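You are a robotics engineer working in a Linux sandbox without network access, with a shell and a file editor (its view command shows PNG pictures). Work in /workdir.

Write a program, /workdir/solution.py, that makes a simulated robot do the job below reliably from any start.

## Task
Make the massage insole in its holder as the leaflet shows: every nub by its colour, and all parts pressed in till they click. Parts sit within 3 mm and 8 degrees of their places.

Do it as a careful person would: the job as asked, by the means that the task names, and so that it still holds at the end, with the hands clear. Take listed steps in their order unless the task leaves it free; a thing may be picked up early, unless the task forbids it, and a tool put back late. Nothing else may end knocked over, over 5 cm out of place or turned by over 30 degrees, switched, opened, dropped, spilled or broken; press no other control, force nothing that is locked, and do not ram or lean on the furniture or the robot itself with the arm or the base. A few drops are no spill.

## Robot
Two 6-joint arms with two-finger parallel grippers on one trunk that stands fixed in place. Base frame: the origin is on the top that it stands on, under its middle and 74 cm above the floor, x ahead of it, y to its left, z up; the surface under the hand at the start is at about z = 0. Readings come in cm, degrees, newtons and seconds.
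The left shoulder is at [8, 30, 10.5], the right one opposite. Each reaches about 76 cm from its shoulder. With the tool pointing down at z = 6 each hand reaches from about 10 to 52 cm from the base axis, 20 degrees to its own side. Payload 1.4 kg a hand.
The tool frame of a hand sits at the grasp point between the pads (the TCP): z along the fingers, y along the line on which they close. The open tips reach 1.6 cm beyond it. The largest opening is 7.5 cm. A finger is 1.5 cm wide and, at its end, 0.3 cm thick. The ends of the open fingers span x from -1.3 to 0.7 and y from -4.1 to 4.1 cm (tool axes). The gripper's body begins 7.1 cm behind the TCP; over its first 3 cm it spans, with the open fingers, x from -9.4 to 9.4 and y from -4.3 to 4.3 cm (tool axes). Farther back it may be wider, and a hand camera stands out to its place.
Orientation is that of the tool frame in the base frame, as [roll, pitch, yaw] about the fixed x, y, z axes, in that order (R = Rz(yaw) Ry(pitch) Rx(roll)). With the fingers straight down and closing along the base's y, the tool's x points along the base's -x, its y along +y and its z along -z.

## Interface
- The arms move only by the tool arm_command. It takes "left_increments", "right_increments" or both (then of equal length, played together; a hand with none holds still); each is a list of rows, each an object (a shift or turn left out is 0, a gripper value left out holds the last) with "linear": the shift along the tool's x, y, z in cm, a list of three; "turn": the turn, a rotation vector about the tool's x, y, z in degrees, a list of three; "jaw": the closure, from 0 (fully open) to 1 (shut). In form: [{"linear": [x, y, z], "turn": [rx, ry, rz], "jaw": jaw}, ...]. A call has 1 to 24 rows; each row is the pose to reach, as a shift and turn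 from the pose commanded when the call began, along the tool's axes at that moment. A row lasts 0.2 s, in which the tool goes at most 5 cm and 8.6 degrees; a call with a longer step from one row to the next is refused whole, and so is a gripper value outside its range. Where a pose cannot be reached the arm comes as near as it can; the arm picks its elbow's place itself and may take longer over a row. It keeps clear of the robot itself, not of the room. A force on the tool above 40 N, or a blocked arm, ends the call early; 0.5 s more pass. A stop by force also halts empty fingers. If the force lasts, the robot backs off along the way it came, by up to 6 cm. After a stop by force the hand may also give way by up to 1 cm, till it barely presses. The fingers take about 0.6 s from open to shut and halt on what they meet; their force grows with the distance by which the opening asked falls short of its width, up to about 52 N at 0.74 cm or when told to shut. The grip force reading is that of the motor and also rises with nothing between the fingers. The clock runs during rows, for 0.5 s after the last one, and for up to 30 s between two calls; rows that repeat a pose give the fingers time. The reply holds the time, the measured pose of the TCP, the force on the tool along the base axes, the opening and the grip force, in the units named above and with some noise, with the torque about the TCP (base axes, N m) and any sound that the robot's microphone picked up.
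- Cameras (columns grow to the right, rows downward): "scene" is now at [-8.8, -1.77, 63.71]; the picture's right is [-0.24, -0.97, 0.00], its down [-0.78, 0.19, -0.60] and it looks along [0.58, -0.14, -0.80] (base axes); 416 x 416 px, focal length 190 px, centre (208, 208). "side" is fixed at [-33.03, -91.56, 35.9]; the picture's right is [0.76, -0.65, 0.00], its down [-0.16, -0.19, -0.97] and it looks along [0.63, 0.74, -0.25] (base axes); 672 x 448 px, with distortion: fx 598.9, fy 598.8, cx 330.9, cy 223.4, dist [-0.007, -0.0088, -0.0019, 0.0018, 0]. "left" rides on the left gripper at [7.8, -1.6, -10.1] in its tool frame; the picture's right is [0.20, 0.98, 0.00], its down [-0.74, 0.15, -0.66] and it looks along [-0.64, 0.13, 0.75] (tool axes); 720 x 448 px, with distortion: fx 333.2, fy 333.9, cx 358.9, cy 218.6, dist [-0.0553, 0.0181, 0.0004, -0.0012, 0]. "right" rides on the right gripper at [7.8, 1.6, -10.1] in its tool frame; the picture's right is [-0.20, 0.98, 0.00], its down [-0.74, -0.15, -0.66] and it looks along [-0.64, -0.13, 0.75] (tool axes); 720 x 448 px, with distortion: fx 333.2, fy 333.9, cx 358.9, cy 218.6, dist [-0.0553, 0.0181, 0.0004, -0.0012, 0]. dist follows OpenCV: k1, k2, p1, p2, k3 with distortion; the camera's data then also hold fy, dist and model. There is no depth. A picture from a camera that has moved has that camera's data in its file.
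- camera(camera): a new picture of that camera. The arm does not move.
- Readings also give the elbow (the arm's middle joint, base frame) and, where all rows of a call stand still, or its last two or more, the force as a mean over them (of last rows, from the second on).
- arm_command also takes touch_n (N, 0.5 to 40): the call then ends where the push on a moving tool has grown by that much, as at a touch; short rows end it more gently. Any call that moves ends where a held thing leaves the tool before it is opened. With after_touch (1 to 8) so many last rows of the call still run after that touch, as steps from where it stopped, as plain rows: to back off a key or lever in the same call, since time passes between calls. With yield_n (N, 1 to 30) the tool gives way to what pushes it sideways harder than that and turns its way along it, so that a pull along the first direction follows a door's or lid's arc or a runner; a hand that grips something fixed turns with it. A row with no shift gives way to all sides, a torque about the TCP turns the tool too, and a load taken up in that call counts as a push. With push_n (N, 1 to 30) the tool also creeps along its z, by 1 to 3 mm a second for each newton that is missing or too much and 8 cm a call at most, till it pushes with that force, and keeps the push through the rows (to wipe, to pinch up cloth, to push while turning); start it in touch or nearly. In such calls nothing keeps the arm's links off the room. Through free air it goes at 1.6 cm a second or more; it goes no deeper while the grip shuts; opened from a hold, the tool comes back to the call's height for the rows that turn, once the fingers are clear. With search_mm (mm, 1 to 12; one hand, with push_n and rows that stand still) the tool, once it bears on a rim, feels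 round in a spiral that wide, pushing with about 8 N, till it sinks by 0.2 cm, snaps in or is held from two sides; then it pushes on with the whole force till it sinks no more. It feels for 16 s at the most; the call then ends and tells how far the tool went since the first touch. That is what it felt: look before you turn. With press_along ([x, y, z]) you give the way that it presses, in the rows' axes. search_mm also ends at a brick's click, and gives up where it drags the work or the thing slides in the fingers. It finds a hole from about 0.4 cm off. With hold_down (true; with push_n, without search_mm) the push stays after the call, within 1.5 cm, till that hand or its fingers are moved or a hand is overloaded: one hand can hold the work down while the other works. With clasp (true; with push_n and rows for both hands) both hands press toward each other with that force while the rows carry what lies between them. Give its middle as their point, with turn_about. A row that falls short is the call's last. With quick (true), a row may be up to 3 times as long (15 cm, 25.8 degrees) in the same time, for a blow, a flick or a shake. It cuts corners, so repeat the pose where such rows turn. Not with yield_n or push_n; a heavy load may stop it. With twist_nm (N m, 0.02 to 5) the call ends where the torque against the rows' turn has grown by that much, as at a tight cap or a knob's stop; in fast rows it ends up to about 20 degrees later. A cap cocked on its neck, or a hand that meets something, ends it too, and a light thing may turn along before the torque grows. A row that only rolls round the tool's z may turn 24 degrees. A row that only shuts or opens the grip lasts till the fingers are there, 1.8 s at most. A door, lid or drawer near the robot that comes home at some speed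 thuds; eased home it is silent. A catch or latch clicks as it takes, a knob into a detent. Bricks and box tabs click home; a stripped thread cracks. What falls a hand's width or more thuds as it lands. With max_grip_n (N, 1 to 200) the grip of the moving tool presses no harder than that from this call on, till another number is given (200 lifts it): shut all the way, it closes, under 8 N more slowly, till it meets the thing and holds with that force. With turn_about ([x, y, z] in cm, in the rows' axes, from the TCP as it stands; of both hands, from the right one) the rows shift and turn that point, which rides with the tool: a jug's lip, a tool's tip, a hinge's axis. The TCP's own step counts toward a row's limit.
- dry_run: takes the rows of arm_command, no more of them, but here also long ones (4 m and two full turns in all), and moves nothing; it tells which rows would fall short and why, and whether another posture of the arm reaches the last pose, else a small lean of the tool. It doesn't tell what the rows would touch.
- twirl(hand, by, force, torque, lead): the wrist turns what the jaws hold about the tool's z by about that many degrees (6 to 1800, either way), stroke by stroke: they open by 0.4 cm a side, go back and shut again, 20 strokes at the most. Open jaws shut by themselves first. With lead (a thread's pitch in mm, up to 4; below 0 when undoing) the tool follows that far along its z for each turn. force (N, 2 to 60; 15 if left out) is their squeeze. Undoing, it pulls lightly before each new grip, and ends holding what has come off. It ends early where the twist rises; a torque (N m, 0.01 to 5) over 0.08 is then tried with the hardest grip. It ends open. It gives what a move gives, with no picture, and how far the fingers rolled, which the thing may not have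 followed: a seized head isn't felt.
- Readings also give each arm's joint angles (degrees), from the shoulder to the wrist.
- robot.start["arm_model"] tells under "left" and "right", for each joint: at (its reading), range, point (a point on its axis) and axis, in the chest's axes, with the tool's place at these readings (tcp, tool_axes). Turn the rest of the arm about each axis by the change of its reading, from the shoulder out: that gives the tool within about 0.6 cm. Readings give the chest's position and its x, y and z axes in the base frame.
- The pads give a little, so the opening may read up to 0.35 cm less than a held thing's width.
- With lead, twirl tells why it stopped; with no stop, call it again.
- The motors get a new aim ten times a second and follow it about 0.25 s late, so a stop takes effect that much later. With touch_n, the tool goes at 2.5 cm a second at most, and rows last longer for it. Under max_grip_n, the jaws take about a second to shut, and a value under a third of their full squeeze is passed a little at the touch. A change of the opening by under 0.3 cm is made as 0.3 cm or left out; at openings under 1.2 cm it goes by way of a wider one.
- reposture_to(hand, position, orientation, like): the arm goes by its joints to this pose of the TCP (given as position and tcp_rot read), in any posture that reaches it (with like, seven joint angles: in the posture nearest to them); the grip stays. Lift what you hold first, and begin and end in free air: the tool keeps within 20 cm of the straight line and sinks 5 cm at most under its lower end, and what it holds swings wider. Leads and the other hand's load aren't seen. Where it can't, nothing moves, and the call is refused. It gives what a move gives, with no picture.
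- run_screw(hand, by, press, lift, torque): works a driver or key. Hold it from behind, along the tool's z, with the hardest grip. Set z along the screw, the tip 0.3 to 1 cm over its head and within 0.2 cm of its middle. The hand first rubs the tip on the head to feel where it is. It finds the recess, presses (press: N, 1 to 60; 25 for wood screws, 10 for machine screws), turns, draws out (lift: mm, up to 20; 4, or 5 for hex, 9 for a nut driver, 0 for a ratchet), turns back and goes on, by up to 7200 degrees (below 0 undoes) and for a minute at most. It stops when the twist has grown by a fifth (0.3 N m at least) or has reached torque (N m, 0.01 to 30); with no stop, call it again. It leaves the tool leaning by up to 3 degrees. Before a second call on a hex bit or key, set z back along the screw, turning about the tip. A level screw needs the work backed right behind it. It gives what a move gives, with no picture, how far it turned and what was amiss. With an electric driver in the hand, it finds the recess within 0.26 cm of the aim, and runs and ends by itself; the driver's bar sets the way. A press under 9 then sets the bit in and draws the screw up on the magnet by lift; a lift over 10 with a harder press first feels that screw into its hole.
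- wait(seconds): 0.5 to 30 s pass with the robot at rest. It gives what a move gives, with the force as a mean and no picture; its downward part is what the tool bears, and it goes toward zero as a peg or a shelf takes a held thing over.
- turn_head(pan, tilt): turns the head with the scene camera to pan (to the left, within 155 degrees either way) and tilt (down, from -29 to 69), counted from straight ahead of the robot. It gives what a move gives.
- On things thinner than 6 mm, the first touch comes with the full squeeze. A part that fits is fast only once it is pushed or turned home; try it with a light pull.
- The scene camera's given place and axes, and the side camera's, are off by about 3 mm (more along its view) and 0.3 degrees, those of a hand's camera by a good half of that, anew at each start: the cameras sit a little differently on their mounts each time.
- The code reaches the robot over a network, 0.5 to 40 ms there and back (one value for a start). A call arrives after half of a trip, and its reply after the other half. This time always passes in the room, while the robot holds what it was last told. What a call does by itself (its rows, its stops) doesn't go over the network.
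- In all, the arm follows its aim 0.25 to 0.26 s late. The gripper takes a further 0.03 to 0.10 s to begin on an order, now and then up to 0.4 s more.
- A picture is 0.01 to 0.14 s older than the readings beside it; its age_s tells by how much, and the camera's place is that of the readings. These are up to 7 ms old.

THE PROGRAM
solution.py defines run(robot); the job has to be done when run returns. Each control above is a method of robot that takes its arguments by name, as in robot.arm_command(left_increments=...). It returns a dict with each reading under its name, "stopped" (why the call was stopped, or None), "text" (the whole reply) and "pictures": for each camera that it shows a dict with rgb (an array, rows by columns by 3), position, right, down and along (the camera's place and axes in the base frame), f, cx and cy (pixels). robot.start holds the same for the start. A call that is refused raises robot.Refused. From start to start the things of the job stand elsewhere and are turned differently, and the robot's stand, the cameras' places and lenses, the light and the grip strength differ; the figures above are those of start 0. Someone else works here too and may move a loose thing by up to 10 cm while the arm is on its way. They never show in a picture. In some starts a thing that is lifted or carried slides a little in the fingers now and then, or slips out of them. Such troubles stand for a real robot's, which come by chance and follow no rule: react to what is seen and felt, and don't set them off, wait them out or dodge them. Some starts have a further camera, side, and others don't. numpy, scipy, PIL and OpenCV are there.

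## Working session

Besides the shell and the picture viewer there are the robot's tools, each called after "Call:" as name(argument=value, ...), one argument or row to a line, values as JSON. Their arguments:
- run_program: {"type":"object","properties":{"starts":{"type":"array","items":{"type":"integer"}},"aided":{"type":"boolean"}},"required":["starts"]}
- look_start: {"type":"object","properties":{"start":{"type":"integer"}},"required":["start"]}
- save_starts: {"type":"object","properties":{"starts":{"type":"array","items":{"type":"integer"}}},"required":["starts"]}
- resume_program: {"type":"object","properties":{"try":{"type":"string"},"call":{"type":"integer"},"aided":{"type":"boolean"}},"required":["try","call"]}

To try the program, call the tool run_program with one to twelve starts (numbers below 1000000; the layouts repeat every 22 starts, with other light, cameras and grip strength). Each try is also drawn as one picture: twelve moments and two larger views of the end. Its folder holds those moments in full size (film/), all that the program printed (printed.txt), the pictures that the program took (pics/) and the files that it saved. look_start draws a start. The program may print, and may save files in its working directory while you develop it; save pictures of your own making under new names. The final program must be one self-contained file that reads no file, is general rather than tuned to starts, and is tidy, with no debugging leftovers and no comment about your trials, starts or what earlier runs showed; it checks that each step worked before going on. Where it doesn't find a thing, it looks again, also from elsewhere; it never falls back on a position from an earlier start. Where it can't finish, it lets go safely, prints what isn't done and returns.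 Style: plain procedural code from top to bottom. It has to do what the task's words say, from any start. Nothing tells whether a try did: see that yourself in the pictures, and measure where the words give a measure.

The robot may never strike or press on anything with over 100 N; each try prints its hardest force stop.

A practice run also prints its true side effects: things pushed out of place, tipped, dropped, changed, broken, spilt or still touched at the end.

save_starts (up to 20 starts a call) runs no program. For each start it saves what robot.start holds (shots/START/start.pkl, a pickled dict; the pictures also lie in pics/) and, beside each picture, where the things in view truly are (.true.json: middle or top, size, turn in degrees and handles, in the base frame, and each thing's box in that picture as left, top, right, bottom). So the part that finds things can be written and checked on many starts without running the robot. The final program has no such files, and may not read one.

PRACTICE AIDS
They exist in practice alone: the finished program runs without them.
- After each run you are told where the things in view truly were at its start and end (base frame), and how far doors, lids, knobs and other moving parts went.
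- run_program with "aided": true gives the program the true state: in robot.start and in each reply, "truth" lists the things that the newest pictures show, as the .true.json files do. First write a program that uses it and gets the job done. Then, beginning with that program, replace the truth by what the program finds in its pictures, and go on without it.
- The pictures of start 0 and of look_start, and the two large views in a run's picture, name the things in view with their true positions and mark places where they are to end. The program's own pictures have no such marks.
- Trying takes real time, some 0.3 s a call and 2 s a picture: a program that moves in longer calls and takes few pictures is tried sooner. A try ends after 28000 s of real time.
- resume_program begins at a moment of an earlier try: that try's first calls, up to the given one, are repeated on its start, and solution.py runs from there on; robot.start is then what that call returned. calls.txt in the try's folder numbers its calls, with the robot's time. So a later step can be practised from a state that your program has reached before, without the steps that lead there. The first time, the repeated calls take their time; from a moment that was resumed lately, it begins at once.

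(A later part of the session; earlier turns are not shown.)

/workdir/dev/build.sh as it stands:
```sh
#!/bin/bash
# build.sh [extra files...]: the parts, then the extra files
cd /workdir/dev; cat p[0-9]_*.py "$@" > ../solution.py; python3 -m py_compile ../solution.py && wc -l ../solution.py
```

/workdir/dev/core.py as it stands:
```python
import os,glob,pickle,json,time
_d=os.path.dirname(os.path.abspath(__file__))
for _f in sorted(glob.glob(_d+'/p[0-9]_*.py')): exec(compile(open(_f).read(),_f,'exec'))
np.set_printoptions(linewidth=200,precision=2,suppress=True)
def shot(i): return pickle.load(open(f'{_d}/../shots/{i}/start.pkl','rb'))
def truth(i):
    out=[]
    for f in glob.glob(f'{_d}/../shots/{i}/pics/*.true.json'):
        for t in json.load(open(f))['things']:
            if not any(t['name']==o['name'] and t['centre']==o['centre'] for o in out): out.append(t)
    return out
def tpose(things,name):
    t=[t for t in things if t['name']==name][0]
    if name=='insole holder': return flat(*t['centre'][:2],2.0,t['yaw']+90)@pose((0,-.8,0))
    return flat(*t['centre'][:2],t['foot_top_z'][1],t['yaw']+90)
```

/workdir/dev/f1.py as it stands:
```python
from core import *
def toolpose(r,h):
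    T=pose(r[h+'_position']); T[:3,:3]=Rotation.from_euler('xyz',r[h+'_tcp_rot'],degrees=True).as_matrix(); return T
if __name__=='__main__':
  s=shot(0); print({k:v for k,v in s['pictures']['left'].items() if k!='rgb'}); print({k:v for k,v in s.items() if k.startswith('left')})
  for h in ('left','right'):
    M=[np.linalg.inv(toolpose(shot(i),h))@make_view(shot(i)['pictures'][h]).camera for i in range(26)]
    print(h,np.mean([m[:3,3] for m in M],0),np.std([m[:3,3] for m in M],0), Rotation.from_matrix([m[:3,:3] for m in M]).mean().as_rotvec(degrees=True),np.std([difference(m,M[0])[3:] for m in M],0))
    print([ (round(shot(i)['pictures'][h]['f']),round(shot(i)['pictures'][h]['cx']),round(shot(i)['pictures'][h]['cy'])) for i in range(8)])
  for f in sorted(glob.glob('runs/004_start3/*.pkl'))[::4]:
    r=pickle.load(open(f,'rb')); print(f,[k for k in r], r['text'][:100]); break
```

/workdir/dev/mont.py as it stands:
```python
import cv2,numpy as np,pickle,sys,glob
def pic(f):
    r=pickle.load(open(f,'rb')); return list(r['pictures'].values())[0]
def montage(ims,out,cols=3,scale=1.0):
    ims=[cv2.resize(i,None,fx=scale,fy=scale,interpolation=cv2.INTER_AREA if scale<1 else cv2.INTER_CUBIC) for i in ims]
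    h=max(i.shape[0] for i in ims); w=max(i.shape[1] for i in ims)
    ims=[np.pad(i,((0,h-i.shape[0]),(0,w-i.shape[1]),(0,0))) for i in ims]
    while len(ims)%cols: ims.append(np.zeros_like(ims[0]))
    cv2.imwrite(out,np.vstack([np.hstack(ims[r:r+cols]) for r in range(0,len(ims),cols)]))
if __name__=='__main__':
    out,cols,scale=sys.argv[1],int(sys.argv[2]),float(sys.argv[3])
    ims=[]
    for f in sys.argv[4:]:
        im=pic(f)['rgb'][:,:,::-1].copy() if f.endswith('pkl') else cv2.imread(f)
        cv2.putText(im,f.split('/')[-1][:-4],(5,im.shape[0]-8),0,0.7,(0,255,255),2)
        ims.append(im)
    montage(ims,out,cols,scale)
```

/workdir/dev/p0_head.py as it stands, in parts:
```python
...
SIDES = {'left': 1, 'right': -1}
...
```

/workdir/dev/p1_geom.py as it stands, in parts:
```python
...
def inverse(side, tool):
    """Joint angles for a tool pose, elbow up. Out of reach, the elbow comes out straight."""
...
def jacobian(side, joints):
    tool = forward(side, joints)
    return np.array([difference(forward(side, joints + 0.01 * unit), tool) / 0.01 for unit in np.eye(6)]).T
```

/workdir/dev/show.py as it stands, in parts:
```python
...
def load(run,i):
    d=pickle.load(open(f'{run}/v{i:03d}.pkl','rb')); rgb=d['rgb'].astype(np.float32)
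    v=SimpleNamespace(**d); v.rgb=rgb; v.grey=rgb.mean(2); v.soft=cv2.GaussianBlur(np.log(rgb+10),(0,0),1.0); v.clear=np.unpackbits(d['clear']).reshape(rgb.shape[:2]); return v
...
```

Call:
run_program(
  starts=[3,0],
  aided=true,
)

```text
start 3: the program crashed; ended at 19 s after 17 calls; force stops 0; side effects: massage bed is still touched; picture: runs/009_start3/film.png
truly, at the start (base frame, cm): insole holder middle [30.6, 5.7, 1.5], turned -91.0 degrees; moulded footbed middle [31.9, 25.9, 2.1], turned -92.0 degrees; heel cushion middle [25.3, 38.9, 1.9], turned -92.0 degrees; arch support middle [37.3, 38.5, 2.1], turned -92.0 degrees; black massage nub middle [27.7, -13.5, 2.1], turned -91.0 degrees; yellow massage nub middle [39.7, -13.7, 2.1], turned -91.0 degrees; blue massage nub middle [21.7, -13.4, 2.1], turned -91.0 degrees; black massage nub middle [33.5, -19.6, 2.1], turned -91.0 degrees; yellow massage nub middle [27.5, -19.5, 2.1], turned -91.0 degrees; yellow massage nub middle [21.5, -19.4, 2.1], turned -91.0 degrees; blue massage nub middle [33.4, -25.6, 2.1], turned -91.0 degrees; blue massage nub middle [27.4, -25.5, 2.1], turned -91.0 degrees; black massage nub middle [21.4, -25.4, 2.1], turned -91.0 degrees; black massage nub middle [33.7, -13.6, 2.1], turned -91.0 degrees; footbed board middle [32.1, 31.7, 0.9], turned -92.0 degrees; nub board middle [30.5, -21.1, 0.9], turned -91.0 degrees
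truly, at the end (base frame, cm): insole holder middle [30.6, 5.7, 1.5], turned -91.0 degrees; moulded footbed middle [30.7, 12.7, 5.3], turned -90.0 degrees; heel cushion middle [25.3, 38.9, 1.9], turned -92.0 degrees; arch support middle [37.3, 38.5, 2.1], turned -92.0 degrees; black massage nub middle [27.7, -13.5, 2.1], turned -91.0 degrees; yellow massage nub middle [39.7, -13.7, 2.1], turned -91.0 degrees; blue massage nub middle [21.7, -13.4, 2.1], turned -91.0 degrees; black massage nub middle [33.5, -19.6, 2.1], turned -91.0 degrees; yellow massage nub middle [27.5, -19.5, 2.1], turned -91.0 degrees; yellow massage nub middle [21.5, -19.4, 2.1], turned -91.0 degrees; blue massage nub middle [33.4, -25.6, 2.1], turned -91.0 degrees; blue massage nub middle [27.4, -25.5, 2.1], turned -91.0 degrees; black massage nub middle [21.4, -25.4, 2.1], turned -91.0 degrees; black massage nub middle [33.7, -13.6, 2.1], turned -91.0 degrees; nub board middle [30.5, -21.1, 0.9], turned -91.0 degrees; footbed board middle [32.1, 31.7, 0.9], turned -92.0 degrees
Traceback (most recent call last):
  File "solution.py", line 695, in run
    if dy: sight(arm, holder, view)
           ~~~~~^^^^^^^^^^^^^^^^^^^
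  File "solution.py", line 652, in sight
    found = fit(view, thing.shape, guess, [.5, .5, .5, 1, 1, 1], thing.kind, (16, 8, 5, 3, 2, 2), 1)
  File "solution.py", line 614, in fit
    r = _fit(view, shape, guess, spread, kind, *a, **k)
  File "solution.py", line 300, in fit
    shift, score = slide(view, pixels[part], across[part], kind, reach)
                   ~~~~~^^^^^^^^^^^^^^^^^^^^^^^^^^^^^^^^^^^^^^^^^^^^^^^
  File "solution.py", line 275, in slide
    response = {'bright': -rise.mean(2), 'dark': rise.mean(2), 'any': np.sqrt(np.mean(rise ** 2, 2))}[kind]
               ~~~~~~~~~~~~~~~~~~~~~~~~~~~~~~~~~~~~~~~~~~~~~~~~~~~~~~~~~~~~~~~~~~~~~~~~~~~~~~~~~~~~~~^^^^^^
KeyError: 'line'

start 0: the program crashed; ended at 28 s after 23 calls; force stops 0; side effects: massage bed is still touched; picture: runs/009_start0/film.png
truly, at the start (base frame, cm): insole holder middle [31.5, -19.1, 1.5], turned -87.0 degrees; moulded footbed middle [30.6, 7.5, 2.1], turned -93.0 degrees; heel cushion middle [24.3, 20.7, 1.9], turned -93.0 degrees; arch support middle [36.3, 20.0, 2.1], turned -93.0 degrees; black massage nub middle [26.2, -33.5, 2.1], turned -89.0 degrees; yellow massage nub middle [38.2, -33.4, 2.1], turned -89.0 degrees; blue massage nub middle [20.2, -33.6, 2.1], turned -89.0 degrees; black massage nub middle [32.3, -39.4, 2.1], turned -89.0 degrees; yellow massage nub middle [26.3, -39.5, 2.1], turned -89.0 degrees; yellow massage nub middle [20.3, -39.6, 2.1], turned -89.0 degrees; blue massage nub middle [32.3, -45.4, 2.1], turned -89.0 degrees; blue massage nub middle [26.3, -45.5, 2.1], turned -89.0 degrees; black massage nub middle [20.3, -45.6, 2.1], turned -89.0 degrees; black massage nub middle [32.2, -33.4, 2.1], turned -89.0 degrees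; footbed board middle [30.9, 13.3, 0.9], turned -93.0 degrees; work t-shirt middle [30.2, 48.2, 4.8], its own corners (two of the hem, then the upper outer ends) [[31.1, 38.8, 0.8], [28.3, 49.2, 0.6], [43.1, 40.1, 1.6], [24.3, 41.3, 0.5]], the middle of its top edge [33.5, 59.2, 0.8], 12% lying open
truly, at the end (base frame, cm): insole holder middle [31.5, -19.1, 1.5], turned -87.0 degrees; moulded footbed middle [31.3, -27.7, 5.2], turned -86.0 degrees; heel cushion middle [24.3, 20.7, 1.9], turned -93.0 degrees; arch support middle [36.3, 20.0, 2.1], turned -93.0 degrees; black massage nub middle [26.2, -33.5, 2.1], turned -89.0 degrees; yellow massage nub middle [38.2, -33.4, 2.1], turned -89.0 degrees; blue massage nub middle [20.2, -33.6, 2.1], turned -89.0 degrees; black massage nub middle [32.3, -39.4, 2.1], turned -89.0 degrees; yellow massage nub middle [26.3, -39.5, 2.1], turned -89.0 degrees; yellow massage nub middle [20.3, -39.6, 2.1], turned -89.0 degrees; blue massage nub middle [32.3, -45.4, 2.1], turned -89.0 degrees; blue massage nub middle [26.3, -45.5, 2.1], turned -89.0 degrees; black massage nub middle [20.3, -45.6, 2.1], turned -89.0 degrees; black massage nub middle [32.2, -33.4, 2.1], turned -89.0 degrees; nub board middle [29.3, -41.0, 0.9], turned -89.0 degrees; footbed board middle [30.9, 13.3, 0.9], turned -93.0 degrees
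Traceback (most recent call last):
  File "solution.py", line 695, in run
    if dy: sight(arm, holder, view)
           ~~~~~^^^^^^^^^^^^^^^^^^^
  File "solution.py", line 652, in sight
    found = fit(view, thing.shape, guess, [.5, .5, .5, 1, 1, 1], thing.kind, (16, 8, 5, 3, 2, 2), 1)
  File "solution.py", line 614, in fit
    r = _fit(view, shape, guess, spread, kind, *a, **k)
  File "solution.py", line 300, in fit
    shift, score = slide(view, pixels[part], across[part], kind, reach)
                   ~~~~~^^^^^^^^^^^^^^^^^^^^^^^^^^^^^^^^^^^^^^^^^^^^^^^
  File "solution.py", line 275, in slide
    response = {'bright': -rise.mean(2), 'dark': rise.mean(2), 'any': np.sqrt(np.mean(rise ** 2, 2))}[kind]
               ~~~~~~~~~~~~~~~~~~~~~~~~~~~~~~~~~~~~~~~~~~~~~~~~~~~~~~~~~~~~~~~~~~~~~~~~~~~~~~~~~~~~~~^^^^^^
KeyError: 'line'
```

```bash
cd /workdir; sed -i "s/(16, 8, 5, 3, 2, 2), 1)/(16, 8, 5, 3, 2, 2), int(thing.kind != 'line'))/" dev/ex5.py; dev/build.sh tail.py ex5.py; cut -c1-200 runs/009_start0/log.txt | tail -n 14
```

```text
752 ../solution.py
  send t=18.9 right 1 None  at [25.77  9.05  3.32] slack [ 0.19 -0.03  0.34 -0.12  0.31  0.28] F [3.6, 5.0, 1.2] gap 7.5 0.0  
  send t=19.6 right 1 None  at [25.54  8.92  3.42] slack [ 0.15 -0.1  -0.71  0.09 -0.31  0.31] F [-2.8, -5.6, -2.5] gap 7.5 0.1  
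  send t=20.5 right 1 None  at [25.93  9.27  3.74] slack [ 0.16 -0.01 -0.13 -0.39  0.19  0.27] F [1.5, 0.4, -0.5] gap 7.5 0.0  
  send t=21.2 right 1 None  at [25.73  9.21  3.47] slack [ 0.18 -0.09  0.68 -0.21 -0.2   0.35] F [0.5, 0.6, 0.9] gap 7.5 0.2  
  trim False [-0.02 -0.15  0.02] [-0.16  0.16 -0.08]
  send t=22.7 right 1 1.0 {'max_grip_n': 20} at [25.75  9.11  3.31] slack [ 0.29 -0.06  0.25  0.07 -0.13  0.36] F [0.2, -0.1, 1.8] gap 5.76 9.4  
  send t=24.2 right 5 None  at [25.64  9.03  8.22] slack [ 0.2   0.41 -0.6   0.2  -0.15  0.37] F [-3.2, -7.2, -2.3] gap 5.02 17.2  
  send t=28.2 right 17 None  at [ 27.02 -27.38   6.55] slack [-0.38 -0.5   0.43 -0.4  -0.32 -0.55] F [2.4, 1.2, -0.3] gap 5.02 16.7  
LOOK 4 right
  fit 4 bright n 124 share 0.83 at [ 31.42 -27.63   5.64] yaw 3.2 slant 1.1 moved [-0.13  0.18  0.    0.5  -0.17  0.25] sd [0.01 0.01 0.01 0.29 0.08 0.05]
  fit 4 bright n 112 share 0.77 at [ 31.4  -27.6    5.69] yaw 3.4 slant 1.3 moved [-0.15  0.2   0.05  2.57 -0.63  0.54] sd [0.01 0.01 0.02 0.31 0.09 0.05]
  fit 4 bright n 100 share 0.71 at [ 31.4  -27.57   5.73] yaw 3.8 slant 3.0 moved [-0.15  0.23  0.09  4.31 -1.15  0.88] sd [0.01 0.01 0.02 0.31 0.1  0.06]
  fit 4 bright n 92 share 0.68 at [ 31.41 -27.54   5.78] yaw 4.2 slant 4.8 moved [-0.14  0.26  0.14  5.9  -1.88  1.42] sd [0.01 0.01 0.02 0.32 0.11 0.07]
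k 0.7968253968253968 0.7968253968253968
```

Call:
run_program(
  starts=[3,0],
  aided=true,
)

```text
start 3: the program ran to its end; ended at 170 s after 158 calls; force stops 0; side effects: massage holder is still touched; picture: runs/010_start3/film.png
truly, at the start (base frame, cm): insole holder middle [30.6, 5.7, 1.5], turned -91.0 degrees; moulded footbed middle [31.9, 25.9, 2.1], turned -92.0 degrees; heel cushion middle [25.3, 38.9, 1.9], turned -92.0 degrees; arch support middle [37.3, 38.5, 2.1], turned -92.0 degrees; black massage nub middle [27.7, -13.5, 2.1], turned -91.0 degrees; yellow massage nub middle [39.7, -13.7, 2.1], turned -91.0 degrees; blue massage nub middle [21.7, -13.4, 2.1], turned -91.0 degrees; black massage nub middle [33.5, -19.6, 2.1], turned -91.0 degrees; yellow massage nub middle [27.5, -19.5, 2.1], turned -91.0 degrees; yellow massage nub middle [21.5, -19.4, 2.1], turned -91.0 degrees; blue massage nub middle [33.4, -25.6, 2.1], turned -91.0 degrees; blue massage nub middle [27.4, -25.5, 2.1], turned -91.0 degrees; black massage nub middle [21.4, -25.4, 2.1], turned -91.0 degrees; black massage nub middle [33.7, -13.6, 2.1], turned -91.0 degrees; footbed board middle [32.1, 31.7, 0.9], turned -92.0 degrees; nub board middle [30.5, -21.1, 0.9], turned -91.0 degrees
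truly, at the end (base frame, cm): insole holder middle [30.7, 5.4, 1.5], turned -92.0 degrees; moulded footbed middle [30.7, 4.7, 2.4], turned -92.0 degrees; heel cushion middle [25.3, 38.9, 1.9], turned -92.0 degrees; arch support middle [37.3, 38.5, 2.1], turned -92.0 degrees; black massage nub middle [25.2, 4.8, 3.4], turned 17.0 degrees; yellow massage nub middle [45.0, -6.7, 2.1], turned -91.0 degrees; blue massage nub middle [27.0, -6.0, 2.1], turned -93.0 degrees; black massage nub middle [38.6, 4.6, 3.2], turned 128.0 degrees; yellow massage nub middle [30.7, -11.6, 1.5], turned 138.0 degrees; yellow massage nub middle [26.8, -11.9, 2.1], turned -93.0 degrees; blue massage nub middle [38.5, -18.4, 2.1], turned -90.0 degrees; blue massage nub middle [32.6, -18.2, 2.1], turned -94.0 degrees; black massage nub middle [25.7, -23.7, 1.8], turned -54.0 degrees; black massage nub middle [32.6, 4.5, 3.1], turned -69.0 degrees; footbed board middle [32.1, 31.7, 0.9], turned -92.0 degrees; massage insole leaflet middle [60.4, 8.9, 13.3], turned -90.0 degrees

start 0: the program ran to its end; ended at 178 s after 146 calls; force stops 0; side effects: massage bed is still touched; picture: runs/010_start0/film.png
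truly, at the start (base frame, cm): insole holder middle [31.5, -19.1, 1.5], turned -87.0 degrees; moulded footbed middle [30.6, 7.5, 2.1], turned -93.0 degrees; heel cushion middle [24.3, 20.7, 1.9], turned -93.0 degrees; arch support middle [36.3, 20.0, 2.1], turned -93.0 degrees; black massage nub middle [26.2, -33.5, 2.1], turned -89.0 degrees; yellow massage nub middle [38.2, -33.4, 2.1], turned -89.0 degrees; blue massage nub middle [20.2, -33.6, 2.1], turned -89.0 degrees; black massage nub middle [32.3, -39.4, 2.1], turned -89.0 degrees; yellow massage nub middle [26.3, -39.5, 2.1], turned -89.0 degrees; yellow massage nub middle [20.3, -39.6, 2.1], turned -89.0 degrees; blue massage nub middle [32.3, -45.4, 2.1], turned -89.0 degrees; blue massage nub middle [26.3, -45.5, 2.1], turned -89.0 degrees; black massage nub middle [20.3, -45.6, 2.1], turned -89.0 degrees; black massage nub middle [32.2, -33.4, 2.1], turned -89.0 degrees; footbed board middle [30.9, 13.3, 0.9], turned -93.0 degrees; work t-shirt middle [30.2, 48.2, 4.8], its own corners (two of the hem, then the upper outer ends) [[31.1, 38.8, 0.8], [28.3, 49.2, 0.6], [43.1, 40.1, 1.6], [24.3, 41.3, 0.5]], the middle of its top edge [33.5, 59.2, 0.8], 12% lying open
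truly, at the end (base frame, cm): insole holder middle [31.9, -19.5, 1.5], turned -88.0 degrees; moulded footbed middle [31.9, -20.2, 2.4], turned -87.0 degrees; heel cushion middle [24.3, 20.7, 1.9], turned -93.0 degrees; arch support middle [36.3, 20.0, 2.1], turned -93.0 degrees; black massage nub middle [25.6, -19.8, 3.2], turned 173.0 degrees; yellow massage nub middle [42.0, -49.4, 1.5], turned -65.0 degrees; blue massage nub middle [20.2, -33.6, 2.1], turned -89.0 degrees; black massage nub middle [39.9, -20.8, 3.4], turned 9.0 degrees; yellow massage nub middle [26.2, -39.6, 2.1], turned -89.0 degrees; yellow massage nub middle [20.2, -39.6, 2.1], turned -89.0 degrees; blue massage nub middle [32.3, -45.5, 2.1], turned -89.0 degrees; blue massage nub middle [28.0, -45.2, 1.8], turned -72.0 degrees; black massage nub middle [42.9, -23.4, 2.6], turned -12.0 degrees; black massage nub middle [33.8, -20.4, 3.2], turned -28.0 degrees; massage insole leaflet middle [58.8, -12.3, 13.3], turned -91.0 degrees; footbed board middle [30.9, 13.3, 0.9], turned -93.0 degrees
```

```bash
cd /workdir; cut -c1-260 runs/010_start3/log.txt | sed -n '/^NUB/,$p' | grep -v learn | head -90
```

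```text
NUB (-6.38, 0.78) (0, 6)
tilt 2
  send t=39.6 right 5 None  at [ 29.48 -13.82   8.  ] slack [ 0.35  0.49 -0.65 -0.39  0.42  0.12] F [-2.0, -2.6, -1.2] gap 7.5 0.1  
  send t=40.9 right 1 0.65  at [ 29.29 -13.7    5.53] slack [-0.16  0.38  0.65 -0.66  0.11 -0.44] F [1.7, -0.4, 2.0] gap 2.64 0.0  
LOOK 9 right
  fit 9 any n 205 share 0.96 at [ 29.44 -19.66   1.81] yaw -0.3 slant 0.1 moved [ 0.12  0.19  0.03  0.04 -0.09  0.38] sd [0.   0.   0.01 0.08 0.08 0.03]
  send t=42.2 right 2 None  at [ 29.41 -13.62   3.5 ] slack [-0.34  0.38  0.51 -0.59 -0.36 -0.55] F [1.2, 0.6, 2.2] gap 2.64 0.0  
LOOK 10 right
  fit 10 any n 196 share 0.94 at [ 29.5  -19.64   1.76] yaw -0.1 slant 0.1 moved [ 0.01  0.01 -0.03  0.13 -0.01 -0.07] sd [0.   0.   0.01 0.06 0.07 0.03]
  send t=43.3 right 1 None  at [ 29.36 -13.63   3.32] slack [-0.34  0.36  0.09 -0.23 -0.19 -0.56] F [0.9, 1.6, 0.5] gap 2.64 0.0  
  send t=44.1 right 1 None  at [ 29.55 -13.71   3.48] slack [-0.23 -0.64  0.1  -0.51  0.4  -0.26] F [3.3, 2.9, 1.2] gap 2.64 0.1  
  trim True [-0.02  0.1   0.08] [ 0.03  0.29 -0.66]
  send t=45.7 right 1 1.0 {'max_grip_n': 25} at [ 29.63 -13.73   3.53] slack [-0.18 -0.45  0.02 -0.33  0.29 -0.2 ] F [1.5, 1.7, -1.3] gap 1.12 24.3  
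LOOK 11 right
  fit 11 any n 173 share 0.93 at [ 29.53 -19.72   1.79] yaw -0.5 slant 0.1 moved [ 0.07 -0.07  0.01  0.06 -0.08 -0.2 ] sd [0.   0.   0.01 0.07 0.07 0.03]
held [0.13 0.04 1.72] wanted [0.13 0.   1.77]
  send t=47.5 right 5 None  at [ 29.62 -13.8    6.43] slack [-0.08 -0.92 -0.34  0.17  0.31 -0.2 ] F [-0.1, 0.1, -1.8] gap 1.12 23.5  
LOOK 12 right
  send t=48.3 right 1 None  at [ 29.48 -13.77   8.09] slack [-0.29 -0.2  -0.73  0.34  0.31 -0.21] F [-3.0, -2.3, -2.5] gap 1.12 23.8  
  send t=50.5 right 8 None  at [26.23  5.5   8.16] slack [ 0.2   1.05 -1.04  0.73 -0.26  0.01] F [-2.2, -6.1, -0.6] gap 1.12 23.4  
  send t=51.2 right 1 None  at [26.5   5.35  6.72] slack [-0.13  0.81 -0.13  0.12  0.24 -0.33] F [3.0, 5.5, 1.5] gap 1.12 24.2  
LOOK 13 right
  fit 13 bright n 263 share 1.00 at [32.67  4.77  3.01] yaw 0.5 slant 0.4 moved [-0.02  0.07  0.06  0.15 -0.    0.04] sd [0.   0.   0.01 0.09 0.04 0.03]
  send t=52.4 right 2 None  at [26.27  5.59  5.71] slack [ 0.15  0.77  0.22 -0.19 -0.42 -0.46] F [0.1, 1.0, 1.3] gap 1.12 23.2  
LOOK 14 right
  fit 14 bright n 257 share 0.99 at [32.45  4.96  2.87] yaw 0.7 slant 0.3 moved [-0.25  0.17 -0.04  0.04  0.14  0.26] sd [0.   0.   0.01 0.08 0.04 0.03]
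  send t=53.4 right 1 None  at [26.14  5.61  5.64] slack [ 0.22  0.69  0.25 -0.31 -0.32 -0.26] F [0.3, -0.2, 0.2] gap 1.12 24.0  
  send t=54.1 right 1 None  at [26.08  5.74  5.6 ] slack [ 0.1   0.61  0.32 -0.52 -0.31  0.15] F [1.6, 0.7, 0.7] gap 1.12 23.3  
  send t=54.9 right 1 None  at [26.22  5.71  5.57] slack [ 0.17  0.68  0.14 -0.24 -0.35 -0.27] F [1.4, 2.7, 1.0] gap 1.12 24.0  
  send t=55.6 right 1 None  at [26.15  5.69  5.36] slack [ 0.2   0.71 -0.39  0.17 -0.23  0.44] F [1.8, 4.4, 1.5] gap 1.12 23.4  
  send t=56.4 right 1 None  at [26.07  5.54  5.45] slack [ 0.18 -0.88 -0.44  0.22  0.03  0.42] F [0.8, 0.4, -1.6] gap 1.12 23.3  
  send t=57.1 right 1 None  at [26.14  5.71  5.55] slack [ 0.21 -0.82 -0.32 -0.5   0.23  0.15] F [0.6, -0.9, -0.5] gap 1.12 23.3  
  trim False [ 0.02 -0.03  0.13] [-0.66 -0.58  0.15]
LOOK 15 right
  send t=75.0 right 2 None {'push_n': 15, 'search_mm': 5, 'press_along': [0.03988313196186468, -0.014460153214285284, 0.9990997146200833]} at [26.29  5.89  5.15] slack [ 0.05 -0.45  0.62 -0.48  0.25  0.04] F [1.1, 0.9, 10.6] gap 1.12 23.5  the right tool went 
seat [0.25 0.41 0.58]
LOOK 16 right
  fit 16 bright n 268 share 1.00 at [32.49  4.9   2.83] yaw 0.4 slant 0.1 moved [ 0.04 -0.04 -0.01 -0.31 -0.18 -0.11] sd [0.   0.   0.01 0.07 0.03 0.03]
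seat [0.21 0.43 0.62]
  send t=75.9 right 1 0.71  at [25.89  5.26  4.44] slack [-0.   -0.64 -0.75 -0.63  0.13  0.08] F [0.7, -4.3, 3.3] gap 2.23 0.5  
  send t=77.4 right 5 None  at [24.98  4.05  5.92] slack [-0.33 -2.5  -1.3  -2.02 -0.02 -0.16] F [-1.3, -4.7, -1.5] gap 2.23 0.1  
LOOK 17 right
  fit 17 bright n 207 share 1.00 at [32.42  4.82  2.86] yaw -0.2 slant 0.3 moved [-0.04 -0.06  0.04  0.33  0.22 -0.34] sd [0.01 0.01 0.01 0.09 0.05 0.04]
NUB (1.84, -0.19) (6, 6)
tilt 6
  send t=78.5 right 1 None  at [24.25  2.86  6.73] slack [-0.37 -2.34 -1.36 -1.84  0.02 -0.13] F [-3.4, -6.5, -1.6] gap 2.23 0.0  
  send t=81.4 right 8 None  at [ 35.58 -13.9    7.84] slack [-0.4  -0.69  0.55 -0.48  0.02 -0.47] F [4.5, 2.8, 1.0] gap 2.23 0.1  
  send t=82.7 right 1 0.65  at [ 35.56 -13.9    5.56] slack [-0.25  0.62  0.49 -0.51 -0.49 -0.32] F [-0.9, 0.2, 0.1] gap 2.64 0.0  
LOOK 18 right
  fit 18 any n 108 share 0.95 at [ 29.44 -19.78   1.73] yaw -1.3 slant 0.5 moved [-0.03 -0.07 -0.   -0.13  0.38 -0.02] sd [0.01 0.01 0.04 0.12 0.37 0.08]
  send t=84.3 right 4 None  at [ 35.44 -13.97   3.48] slack [-0.34  0.57  0.38 -0.66 -0.53 -0.38] F [-1.8, 0.8, 1.3] gap 2.64 0.0  
LOOK 19 right
  fit 19 any n 104 share 0.93 at [ 29.49 -19.72   1.74] yaw -1.2 slant 0.4 moved [ 0.01  0.04 -0.01  0.03 -0.05  0.09] sd [0.01 0.01 0.03 0.1  0.33 0.07]
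  send t=85.4 right 1 None  at [ 35.65 -13.87   3.43] slack [-0.17  0.57  0.22 -0.29 -0.36  0.31] F [0.2, 0.6, 1.0] gap 2.64 0.1  
  send t=86.2 right 1 None  at [ 35.65 -13.86   3.42] slack [-0.19  0.56  0.22 -0.27 -0.36  0.62] F [0.2, 0.2, 0.3] gap 2.64 0.0  
  send t=86.9 right 1 None  at [ 35.54 -13.85   3.46] slack [-0.19 -0.53  0.13  0.14 -0.47  0.22] F [1.0, 0.2, -1.6] gap 2.64 0.1  
  trim True [0.1  0.02 0.07] [-0.25 -0.06  0.91]
  send t=87.9 right 1 1.0 {'max_grip_n': 200} at [ 35.54 -13.85   3.45] slack [-0.18 -0.62  0.25  0.02 -0.46  0.23] F [0.6, 0.5, 0.0] gap 1.08 60.2  
LOOK 20 right
  fit 20 any n 85 share 0.97 at [ 29.48 -19.67   1.82] yaw -1.3 slant 0.3 moved [-0.03  0.02  0.05  0.07  0.05 -0.12] sd [0.01 0.01 0.04 0.1  0.36 0.07]
held [0.07 0.   1.67] wanted [ 0.18 -0.    1.8 ]
  send t=89.7 right 5 None  at [ 35.57 -13.81   6.31] slack [-0.2  -0.96 -0.32  0.29 -0.43  0.11] F [-0.4, 0.2, -0.9] gap 1.08 60.2  
LOOK 21 right
  send t=90.5 right 1 None  at [ 35.68 -13.73   7.98] slack [-0.22 -0.93 -0.03  0.17 -0.42  0.09] F [-0.9, 0.1, -2.3] gap 1.08 59.4  
  send t=92.7 right 8 None  at [34.18  4.42  8.23] slack [ 0.28  0.69 -0.23 -0.18  0.33 -0.05] F [-5.8, -7.7, -4.7] gap 1.08 60.0  
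  send t=93.4 right 1 None  at [34.25  4.6   7.02] slack [ 0.33 -0.7   1.28 -0.95 -0.27  0.37] F [6.4, 7.5, 2.5] gap 1.08 59.7  
LOOK 22 right
  fit 22 bright n 169 share 0.99 at [32.52  4.81  2.94] yaw -0.4 slant 0.3 moved [ 0.06 -0.05  0.02 -0.08 -0.1   0.04] sd [0.01 0.01 0.01 0.14 0.08 0.05]
  send t=95.0 right 4 None  at [34.31  4.43  5.32] slack [-0.   -0.75  0.08 -0.08  0.32  0.25] F [3.8, 4.0, 0.7] gap 1.08 60.1  
LOOK 23 right
  fit 23 bright n 148 share 0.97 at [32.64  4.72  2.86] yaw -0.6 slant 0.3 moved [ 0.11 -0.07 -0.03  0.01 -0.17 -0.23] sd [0.01 0.01 0.01 0.13 0.07 0.05]
  send t=95.9 right 1 None  at [34.38  4.39  5.3 ] slack [-0.02 -1.17  0.32 -0.65  0.29  0.04] F [-0.1, 0.2, -0.8] gap 1.08 60.5  
  send t=96.6 right 1 None  at [34.35  4.43  5.3 ] slack [-0.01 -1.06  0.36 -0.47 -0.29  0.05] F [-0.1, 0.5, -0.9] gap 1.08 59.8  
  send t=97.4 right 1 None  at [34.47  4.32  5.33] slack [ 0.01 -0.9   0.19  0.14  0.05  0.07] F [1.5, 1.5, -1.0] gap 1.08 60.3  
  send t=98.1 right 1 None  at [34.23  4.34  5.33] slack [ 0.05 -0.94  0.08  0.17 -0.1   0.1 ] F [1.5, 1.0, -0.4] gap 1.08 59.9  
  send t=99.0 right 1 None  at [34.5   4.41  5.51] slack [ 0.1  -0.81  0.17 -0.37  0.27  0.05] F [4.9, 7.1, 1.5] gap 1.08 59.6  
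  send t=99.7 right 1 None  at [34.16  4.46  5.52] slack [-0.15 -0.76  0.1   0.27 -0.38 -0.34] F [5.1, 5.7, 0.2] gap 1.08 60.0  
  trim False [ 0.24 -0.04  0.09] [ 0.17 -0.17 -0.29]
LOOK 24 right
  send t=107.1 right 2 None {'push_n': 15, 'search_mm': 5, 'press_along': [0.10028312035607322, -0.0004029806899443174, 0.9949588601435804]} at [34.15  4.48  4.52] slack [ 0.07 -0.45  0.62 -0.48  0.09 -0.04] F [0.1, 1.4, 1.0] gap 1.08 60.0 stopped in row 2 (ri
seat [-0.21  0.11  0.02]
LOOK 25 right
  fit 25 bright n 139 share 0.95 at [32.44  4.82  2.83] yaw -0.7 slant 0.4 moved [-0.19  0.11 -0.01  0.15  0.01 -0.14] sd [0.01 0.01 0.01 0.11 0.06 0.05]
seat [-0.02  0.01  0.03]
  send t=108.2 right 1 0.71  at [34.14  4.45  4.51] slack [ 0.09 -0.47  0.65 -0.49  0.08 -0.12] F [-0.4, -0.9, 0.6] gap 2.2 0.0  
  send t=109.8 right 5 None  at [34.18  4.49  7.3 ] slack [ 0.08  0.19 -0.4   0.47  0.1  -0.02] F [-1.9, -1.9, -0.9] gap 2.2 0.1  
LOOK 26 right
  fit 26 bright n 162 share 1.00 at [32.44  4.76  2.81] yaw -0.7 slant 0.1 moved [ 0.01 -0.02 -0.   -0.32  0.13  0.02] sd [0.01 0.01 0.01 0.12 0.08 0.05]
NUB (7.86, 0.11) (6, 0)
tilt 12
```

View /workdir/runs/010_start3/film.png

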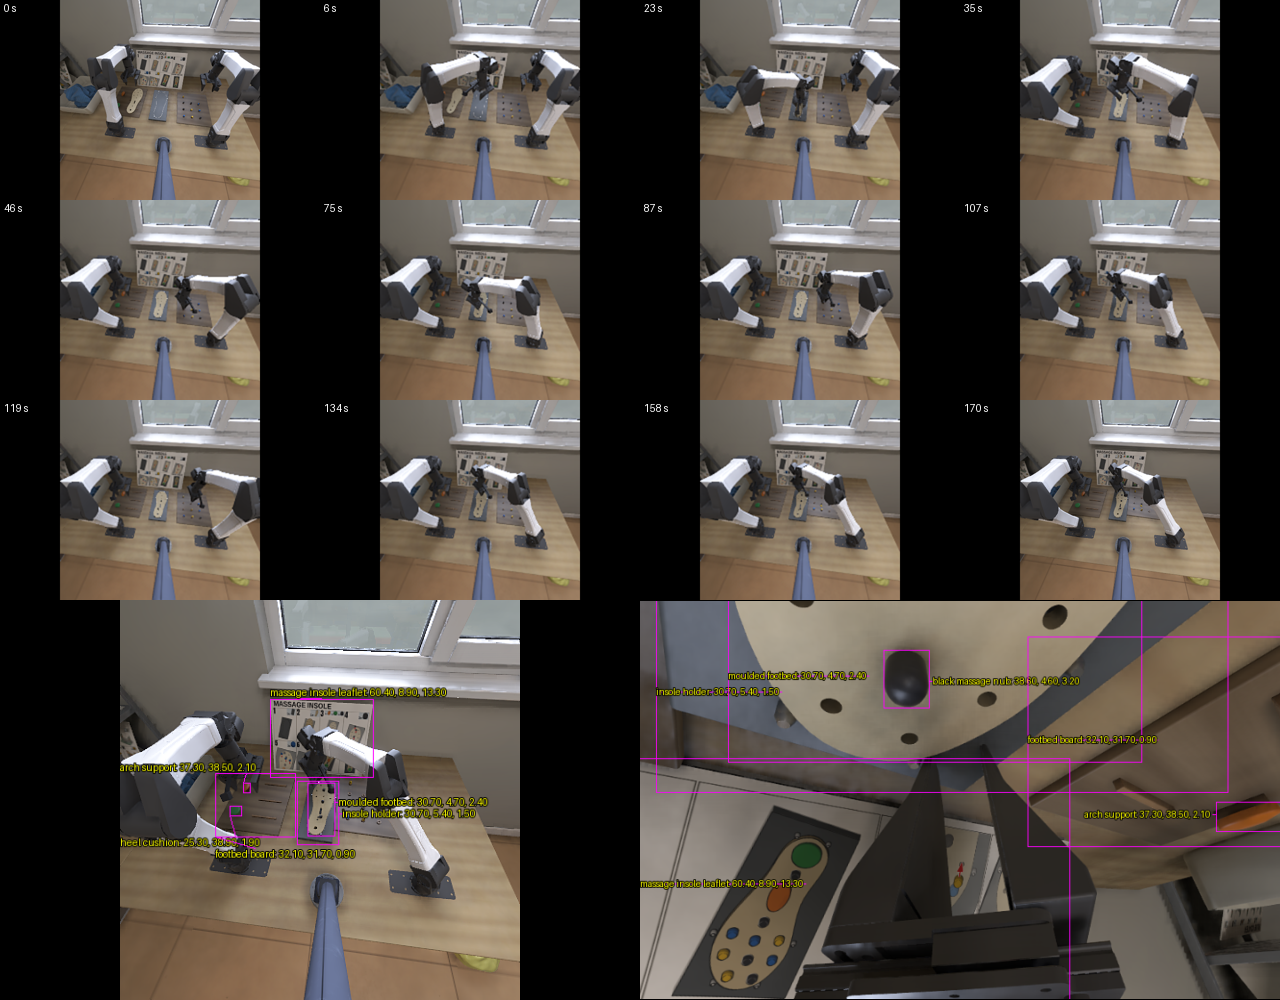

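```bash
cd /workdir; for r in 3 0; do echo == $r; grep -n -i -E "push_n|click|stopped|^seat|^NUB|^tilt|^held|reach" runs/010_start$r/log.txt | sed -E "s/'press_along': \[[^]]*\]//" | cut -c1-640; done; cut -c1-200 runs/010_start3/log.txt | sed -n '/^NUB (7.86/,$p' | grep -v learn | sed -n '20,50p'
```

```text
== 3
59:NUB (-6.38, 0.78) (0, 6)
60:tilt 2
77:held [0.13 0.04 1.72] wanted [0.13 0.   1.77]
98:  send t=75.0 right 2 None {'push_n': 15, 'search_mm': 5, } at [26.29  5.89  5.15] slack [ 0.05 -0.45  0.62 -0.48  0.25  0.04] F [1.1, 0.9, 10.6] gap 1.12 23.5  the right tool went since the first touch: [0.02, -0.12, -0.04]
99:seat [0.25 0.41 0.58]
103:seat [0.21 0.43 0.62]
109:NUB (1.84, -0.19) (6, 6)
110:tilt 6
129:held [0.07 0.   1.67] wanted [ 0.18 -0.    1.8 ]
150:  send t=107.1 right 2 None {'push_n': 15, 'search_mm': 5, } at [34.15  4.48  4.52] slack [ 0.07 -0.45  0.62 -0.48  0.09 -0.04] F [0.1, 1.4, 1.0] gap 1.08 60.0 stopped in row 2 (right hand): it sank and bears again, or is held from two sides; the commanded pose is now the measured one the right tool went since the first touch: [0.1, 0.17, -0.65] | heard: snap | stopped in row 2 (right hand): it sank and bears again, or is held from two sides; the commanded pose is now the measured one
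151:seat [-0.21  0.11  0.02]
155:seat [-0.02  0.01  0.03]
161:NUB (7.86, 0.11) (6, 0)
162:tilt 12
177:held [0.07 0.07 1.74] wanted [0.26 0.   1.83]
199:seat [ 0.06 -0.06  0.08]
203:seat [-0.01  0.06  0.15]
204:  send t=133.8 right 8 None {'push_n': 20} at [40.22  4.66  4.31] slack [ 0.01 -0.45  0.62 -0.48  0.07  0.21] F [1.1, 1.6, 13.5] gap 1.12 23.1  heard: snap
205:seat [ 0.05  0.14 -0.16]
211:NUB (10.68, 1.77) (-6, -6)
212:tilt 18
231:held [ 0.36 -0.4   0.8 ] wanted [0.35 0.   1.85]
253:seat [0.53 0.85 0.79]
257:seat [0.46 0.82 0.87]
258:  send t=167.9 right 8 None {'push_n': 20} at [43.66  7.33  4.31] slack [-0.01  0.04  0.2  -0.25 -0.1  -0.01] F [-6.9, -6.0, 16.5] gap 0.0 43.5  
259:seat [0.46 0.85 0.74]
== 0
58:NUB (-6.38, 0.78) (0, 6)
59:tilt 0
74:held [ 0.05 -0.09  1.67] wanted [ 0.1  -0.    1.75]
93:  send t=76.4 right 2 None {'push_n': 15, 'search_mm': 5, } at [ 25.11 -19.56   4.53] slack [-0.28  0.45  0.62 -0.48 -0.45 -0.38] F [-1.2, 2.1, 8.2] gap 1.12 22.4  the right tool went since the first touch: [-0.06, -0.34, -0.56]
94:seat [ 0.12 -0.5   0.03]
98:seat [-0.05 -0.08  0.12]
104:NUB (1.84, -0.19) (6, 6)
105:tilt 0
121:held [ 0.13 -0.03  1.6 ] wanted [0.1  0.   1.75]
137:  send t=111.8 right 2 None {'push_n': 15, 'search_mm': 5, } at [ 33.35 -19.72   4.41] slack [-0.28 -0.45  0.62 -0.48 -0.45 -0.38] F [2.9, 1.9, 10.5] gap 1.1 52.1  the right tool went since the first touch: [-0.04, -0.08, -0.01]
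138:seat [-0.07  0.    0.03]
142:seat [-0.02 -0.06  0.13]
148:NUB (7.86, 0.11) (6, 0)
149:tilt 0
165:held [ 0.03 -0.02  1.47] wanted [ 0.1  -0.    1.75]
187:seat [-0.09  0.03  0.25]
191:seat [-0.13 -0.05  0.26]
192:  send t=139.1 right 8 None {'push_n': 20} at [ 38.91 -18.94   4.21] slack [-0.   -0.45  0.62 -0.48 -0.12 -0.01] F [1.1, 1.8, 17.5] gap 1.12 23.7  heard: snap
193:seat [-0.15 -0.02 -0.03]
199:NUB (10.68, 1.77) (-6, -6)
200:tilt 0
222:held [0.58 0.03 1.62] wanted [ 0.1  -0.    1.75]
244:seat [ 0.63 -4.12  0.02]
248:seat [ 0.65 -4.19  0.2 ]
249:  send t=175.5 right 8 None {'push_n': 20} at [ 43.07 -20.48   4.32] slack [ 0.04 -0.44  0.62 -0.48  0.02  0.04] F [2.9, -5.3, 19.7] gap 1.1 51.9  
250:seat [ 0.63 -4.16  0.1 ]
LOOK 31 right
  fit 31 bright n 139 share 1.00 at [32.6   5.19  3.01] yaw -1.5 slant 0.8 moved [ 0.13  0.19  0.11  0.22 -0.48 -0.03] sd [0.01 0.01 0.02 0.13 0.08 0.07]
  send t=124.8 right 2 None  at [40.14  4.81  5.62] slack [-0.01 -0.82  0.5  -0.54 -0.19 -0.42] F [6.4, 6.9, 0.4] gap 1.12 24.3  
LOOK 32 right
  fit 32 bright n 135 share 1.00 at [32.42  5.07  2.82] yaw -1.6 slant 0.4 moved [-0.14 -0.08 -0.1  -0.11  0.36 -0.08] sd [0.01 0.01 0.01 0.12 0.08 0.06]
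  send t=125.7 right 1 None  at [39.97  4.52  5.55] slack [ 0.02 -0.54 -0.16  0.4  -0.21 -0.49] F [3.9, 4.5, 1.0] gap 1.12 23.8  
  send t=126.7 right 1 None  at [40.2   4.69  5.7 ] slack [ 0.11 -0.78  0.64 -0.99 -0.17  0.14] F [4.1, 3.1, 0.3] gap 1.12 24.2  
  send t=127.4 right 1 None  at [40.18  4.9   5.49] slack [-0.05 -0.44 -0.51  0.22 -0.26  0.19] F [-1.8, -3.0, -1.4] gap 1.12 24.3  
  send t=128.2 right 1 None  at [40.25  4.55  5.54] slack [ 0.07 -1.   -0.12  0.17  0.14  0.21] F [4.1, 3.3, -0.3] gap 1.12 24.3  
  send t=128.9 right 1 None  at [40.06  4.66  5.68] slack [ 0.03 -0.81 -0.14  0.03 -0.43 -0.35] F [2.0, 2.1, -0.2] gap 1.12 24.0  
  send t=129.7 right 1 None  at [40.09  4.69  5.67] slack [-0.02 -1.02  0.21 -0.81 -0.47 -0.24] F [-3.0, -2.9, -1.2] gap 1.12 24.3  
  trim False [ 0.05  0.   -0.04] [ 0.27 -0.41 -0.54]
LOOK 33 right
  send t=131.5 right 6 None  at [40.19  4.63  4.61] slack [ 0.03 -1.12  2.33 -1.92  0.48  0.4 ] F [5.5, 5.5, 5.1] gap 1.12 23.9  
seat [ 0.06 -0.06  0.08]
LOOK 34 right
  fit 34 bright n 125 share 0.93 at [32.49  4.94  2.74] yaw -1.7 slant 0.2 moved [ 0.08 -0.1  -0.07 -0.12 -0.04 -0.21] sd [0.01 0.01 0.01 0.11 0.08 0.06]
seat [-0.01  0.06  0.15]
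  send t=133.8 right 8 None {'push_n': 20} at [40.22  4.66  4.31] slack [ 0.01 -0.45  0.62 -0.48  0.07  0.21] F [1.1, 1.6, 13.5] gap 1.12 23.1  heard: snap
seat [ 0.05  0.14 -0.16]
  send t=134.7 right 1 0.71  at [40.25  4.79  4.24] slack [-0.04  0.39 -1.1   1.21  0.14  0.16] F [-2.6, -2.5, 10.0] gap 2.2 0.1  
  send t=136.3 right 5 None  at [40.37  4.82  4.46] slack [ 0.01 -0.61 -4.63  4.45  0.08  0.2 ] F [-6.7, -7.2, 0.7] gap 2.2 0.1  
LOOK 35 right
  fit 35 bright n 120 share 0.99 at [32.65  4.98  2.73] yaw -1.8 slant 0.0 moved [ 0.17  0.06 -0.02 -0.17  0.03 -0.09] sd [0.01 0.01 0.01 0.12 0.07 0.06]
NUB (10.68, 1.77) (-6, -6)
tilt 18
  send t=137.4 right 2 None  at [40.66  5.15  4.51] slack [-0.03 -0.69 -6.09  6.03  0.02  0.16] F [-2.8, -3.0, 0.2] gap 2.2 0.0  
  send t=141.6 right 18 None  at [ 23.78 -24.81   4.96] slack [-1.35 -4.32 -4.02  7.95 -0.34 -0.8 ] F [1.4, 2.9, 1.7] gap 2.2 0.2  heard: pop
  send t=142.9 right 1 0.65  at [ 23.9  -24.73   3.32] slack [-1.31 -4.08 -3.96  7.31 -1.05 -1.47] F [-0.2, 0.8, 1.1] gap 2.6 0.0  
LOOK 36 right
  fit 36 any n 21 share 0.15 at [ 29.35 -20.2    2.15] yaw -2.5 slant 1.4 moved [-0.17 -0.64  0.4  -0.55  0.64 -0.61] sd [0.02 0.02 0.02 0.29 0.18 0.13]
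```

```bash
cd /workdir; python3 dev/show.py 010_start3 3 2.2 260,80,470,240 11n 12n 15n 16n 17n 30n 33n 34n 35n; cat > dev/l2.py <<'E'
from core import *
from f1 import toolpose
log,_=pickle.load(open('runs/005_start3/steps.pkl','rb'))
S=[];TAU=[]
for hand_,kind,p,R,L in log:
    T=np.eye(4);T[:3,:3]=R;T[:3,3]=p; s=SIDES[hand_]; q=inverse(s,toolpose(L,hand_)); J=jacobian(s,q)
    W=np.r_[L[hand_+'_contact_force'],L[hand_+'_moment']]
    tau=(J[:3].T*.01*180/np.pi)@W[:3]+J[3:].T@W[3:]
    S.append(inverse(s,T)-q);TAU.append(tau)
S=np.array(S);TAU=np.array(TAU)
for b in range(3):
  for j in range(6):
    x,y=S[51*b:51*b+51,j],TAU[51*b:51*b+51,j]; k=np.polyfit(x,y,1); print(b,j,k,'res %.3f'%np.std(y-np.polyval(k,x)),'corr %.2f'%np.corrcoef(x,y)[0,1])
E
python3 dev/l2.py
```

```text
0 0 [-0.45 -0.02] res 0.144 corr -0.63
0 1 [ 0.47 -0.01] res 0.284 corr 0.51
0 2 [-1.31 -0.15] res 0.512 corr -0.80
0 3 [-0.13 -0.24] res 0.511 corr -0.11
0 4 [0.07 0.01] res 0.124 corr 0.16
0 5 [-0.14 -0.  ] res 0.048 corr -0.75
1 0 [-0.49 -0.06] res 0.253 corr -0.42
1 1 [0.58 0.  ] res 0.446 corr 0.69
1 2 [-1.42 -0.02] res 0.890 corr -0.76
1 3 [1.03 0.26] res 0.768 corr 0.61
1 4 [0.04 0.03] res 0.088 corr 0.17
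1 5 [-0.1  -0.02] res 0.046 corr -0.51
2 0 [-0.43 -0.  ] res 0.163 corr -0.66
2 1 [0.43 0.07] res 0.260 corr 0.59
2 2 [-1.55 -0.33] res 0.499 corr -0.84
2 3 [0.57 0.1 ] res 0.491 corr 0.40
2 4 [ 0.15 -0.02] res 0.133 corr 0.42
2 5 [-0.11  0.  ] res 0.047 corr -0.72
```

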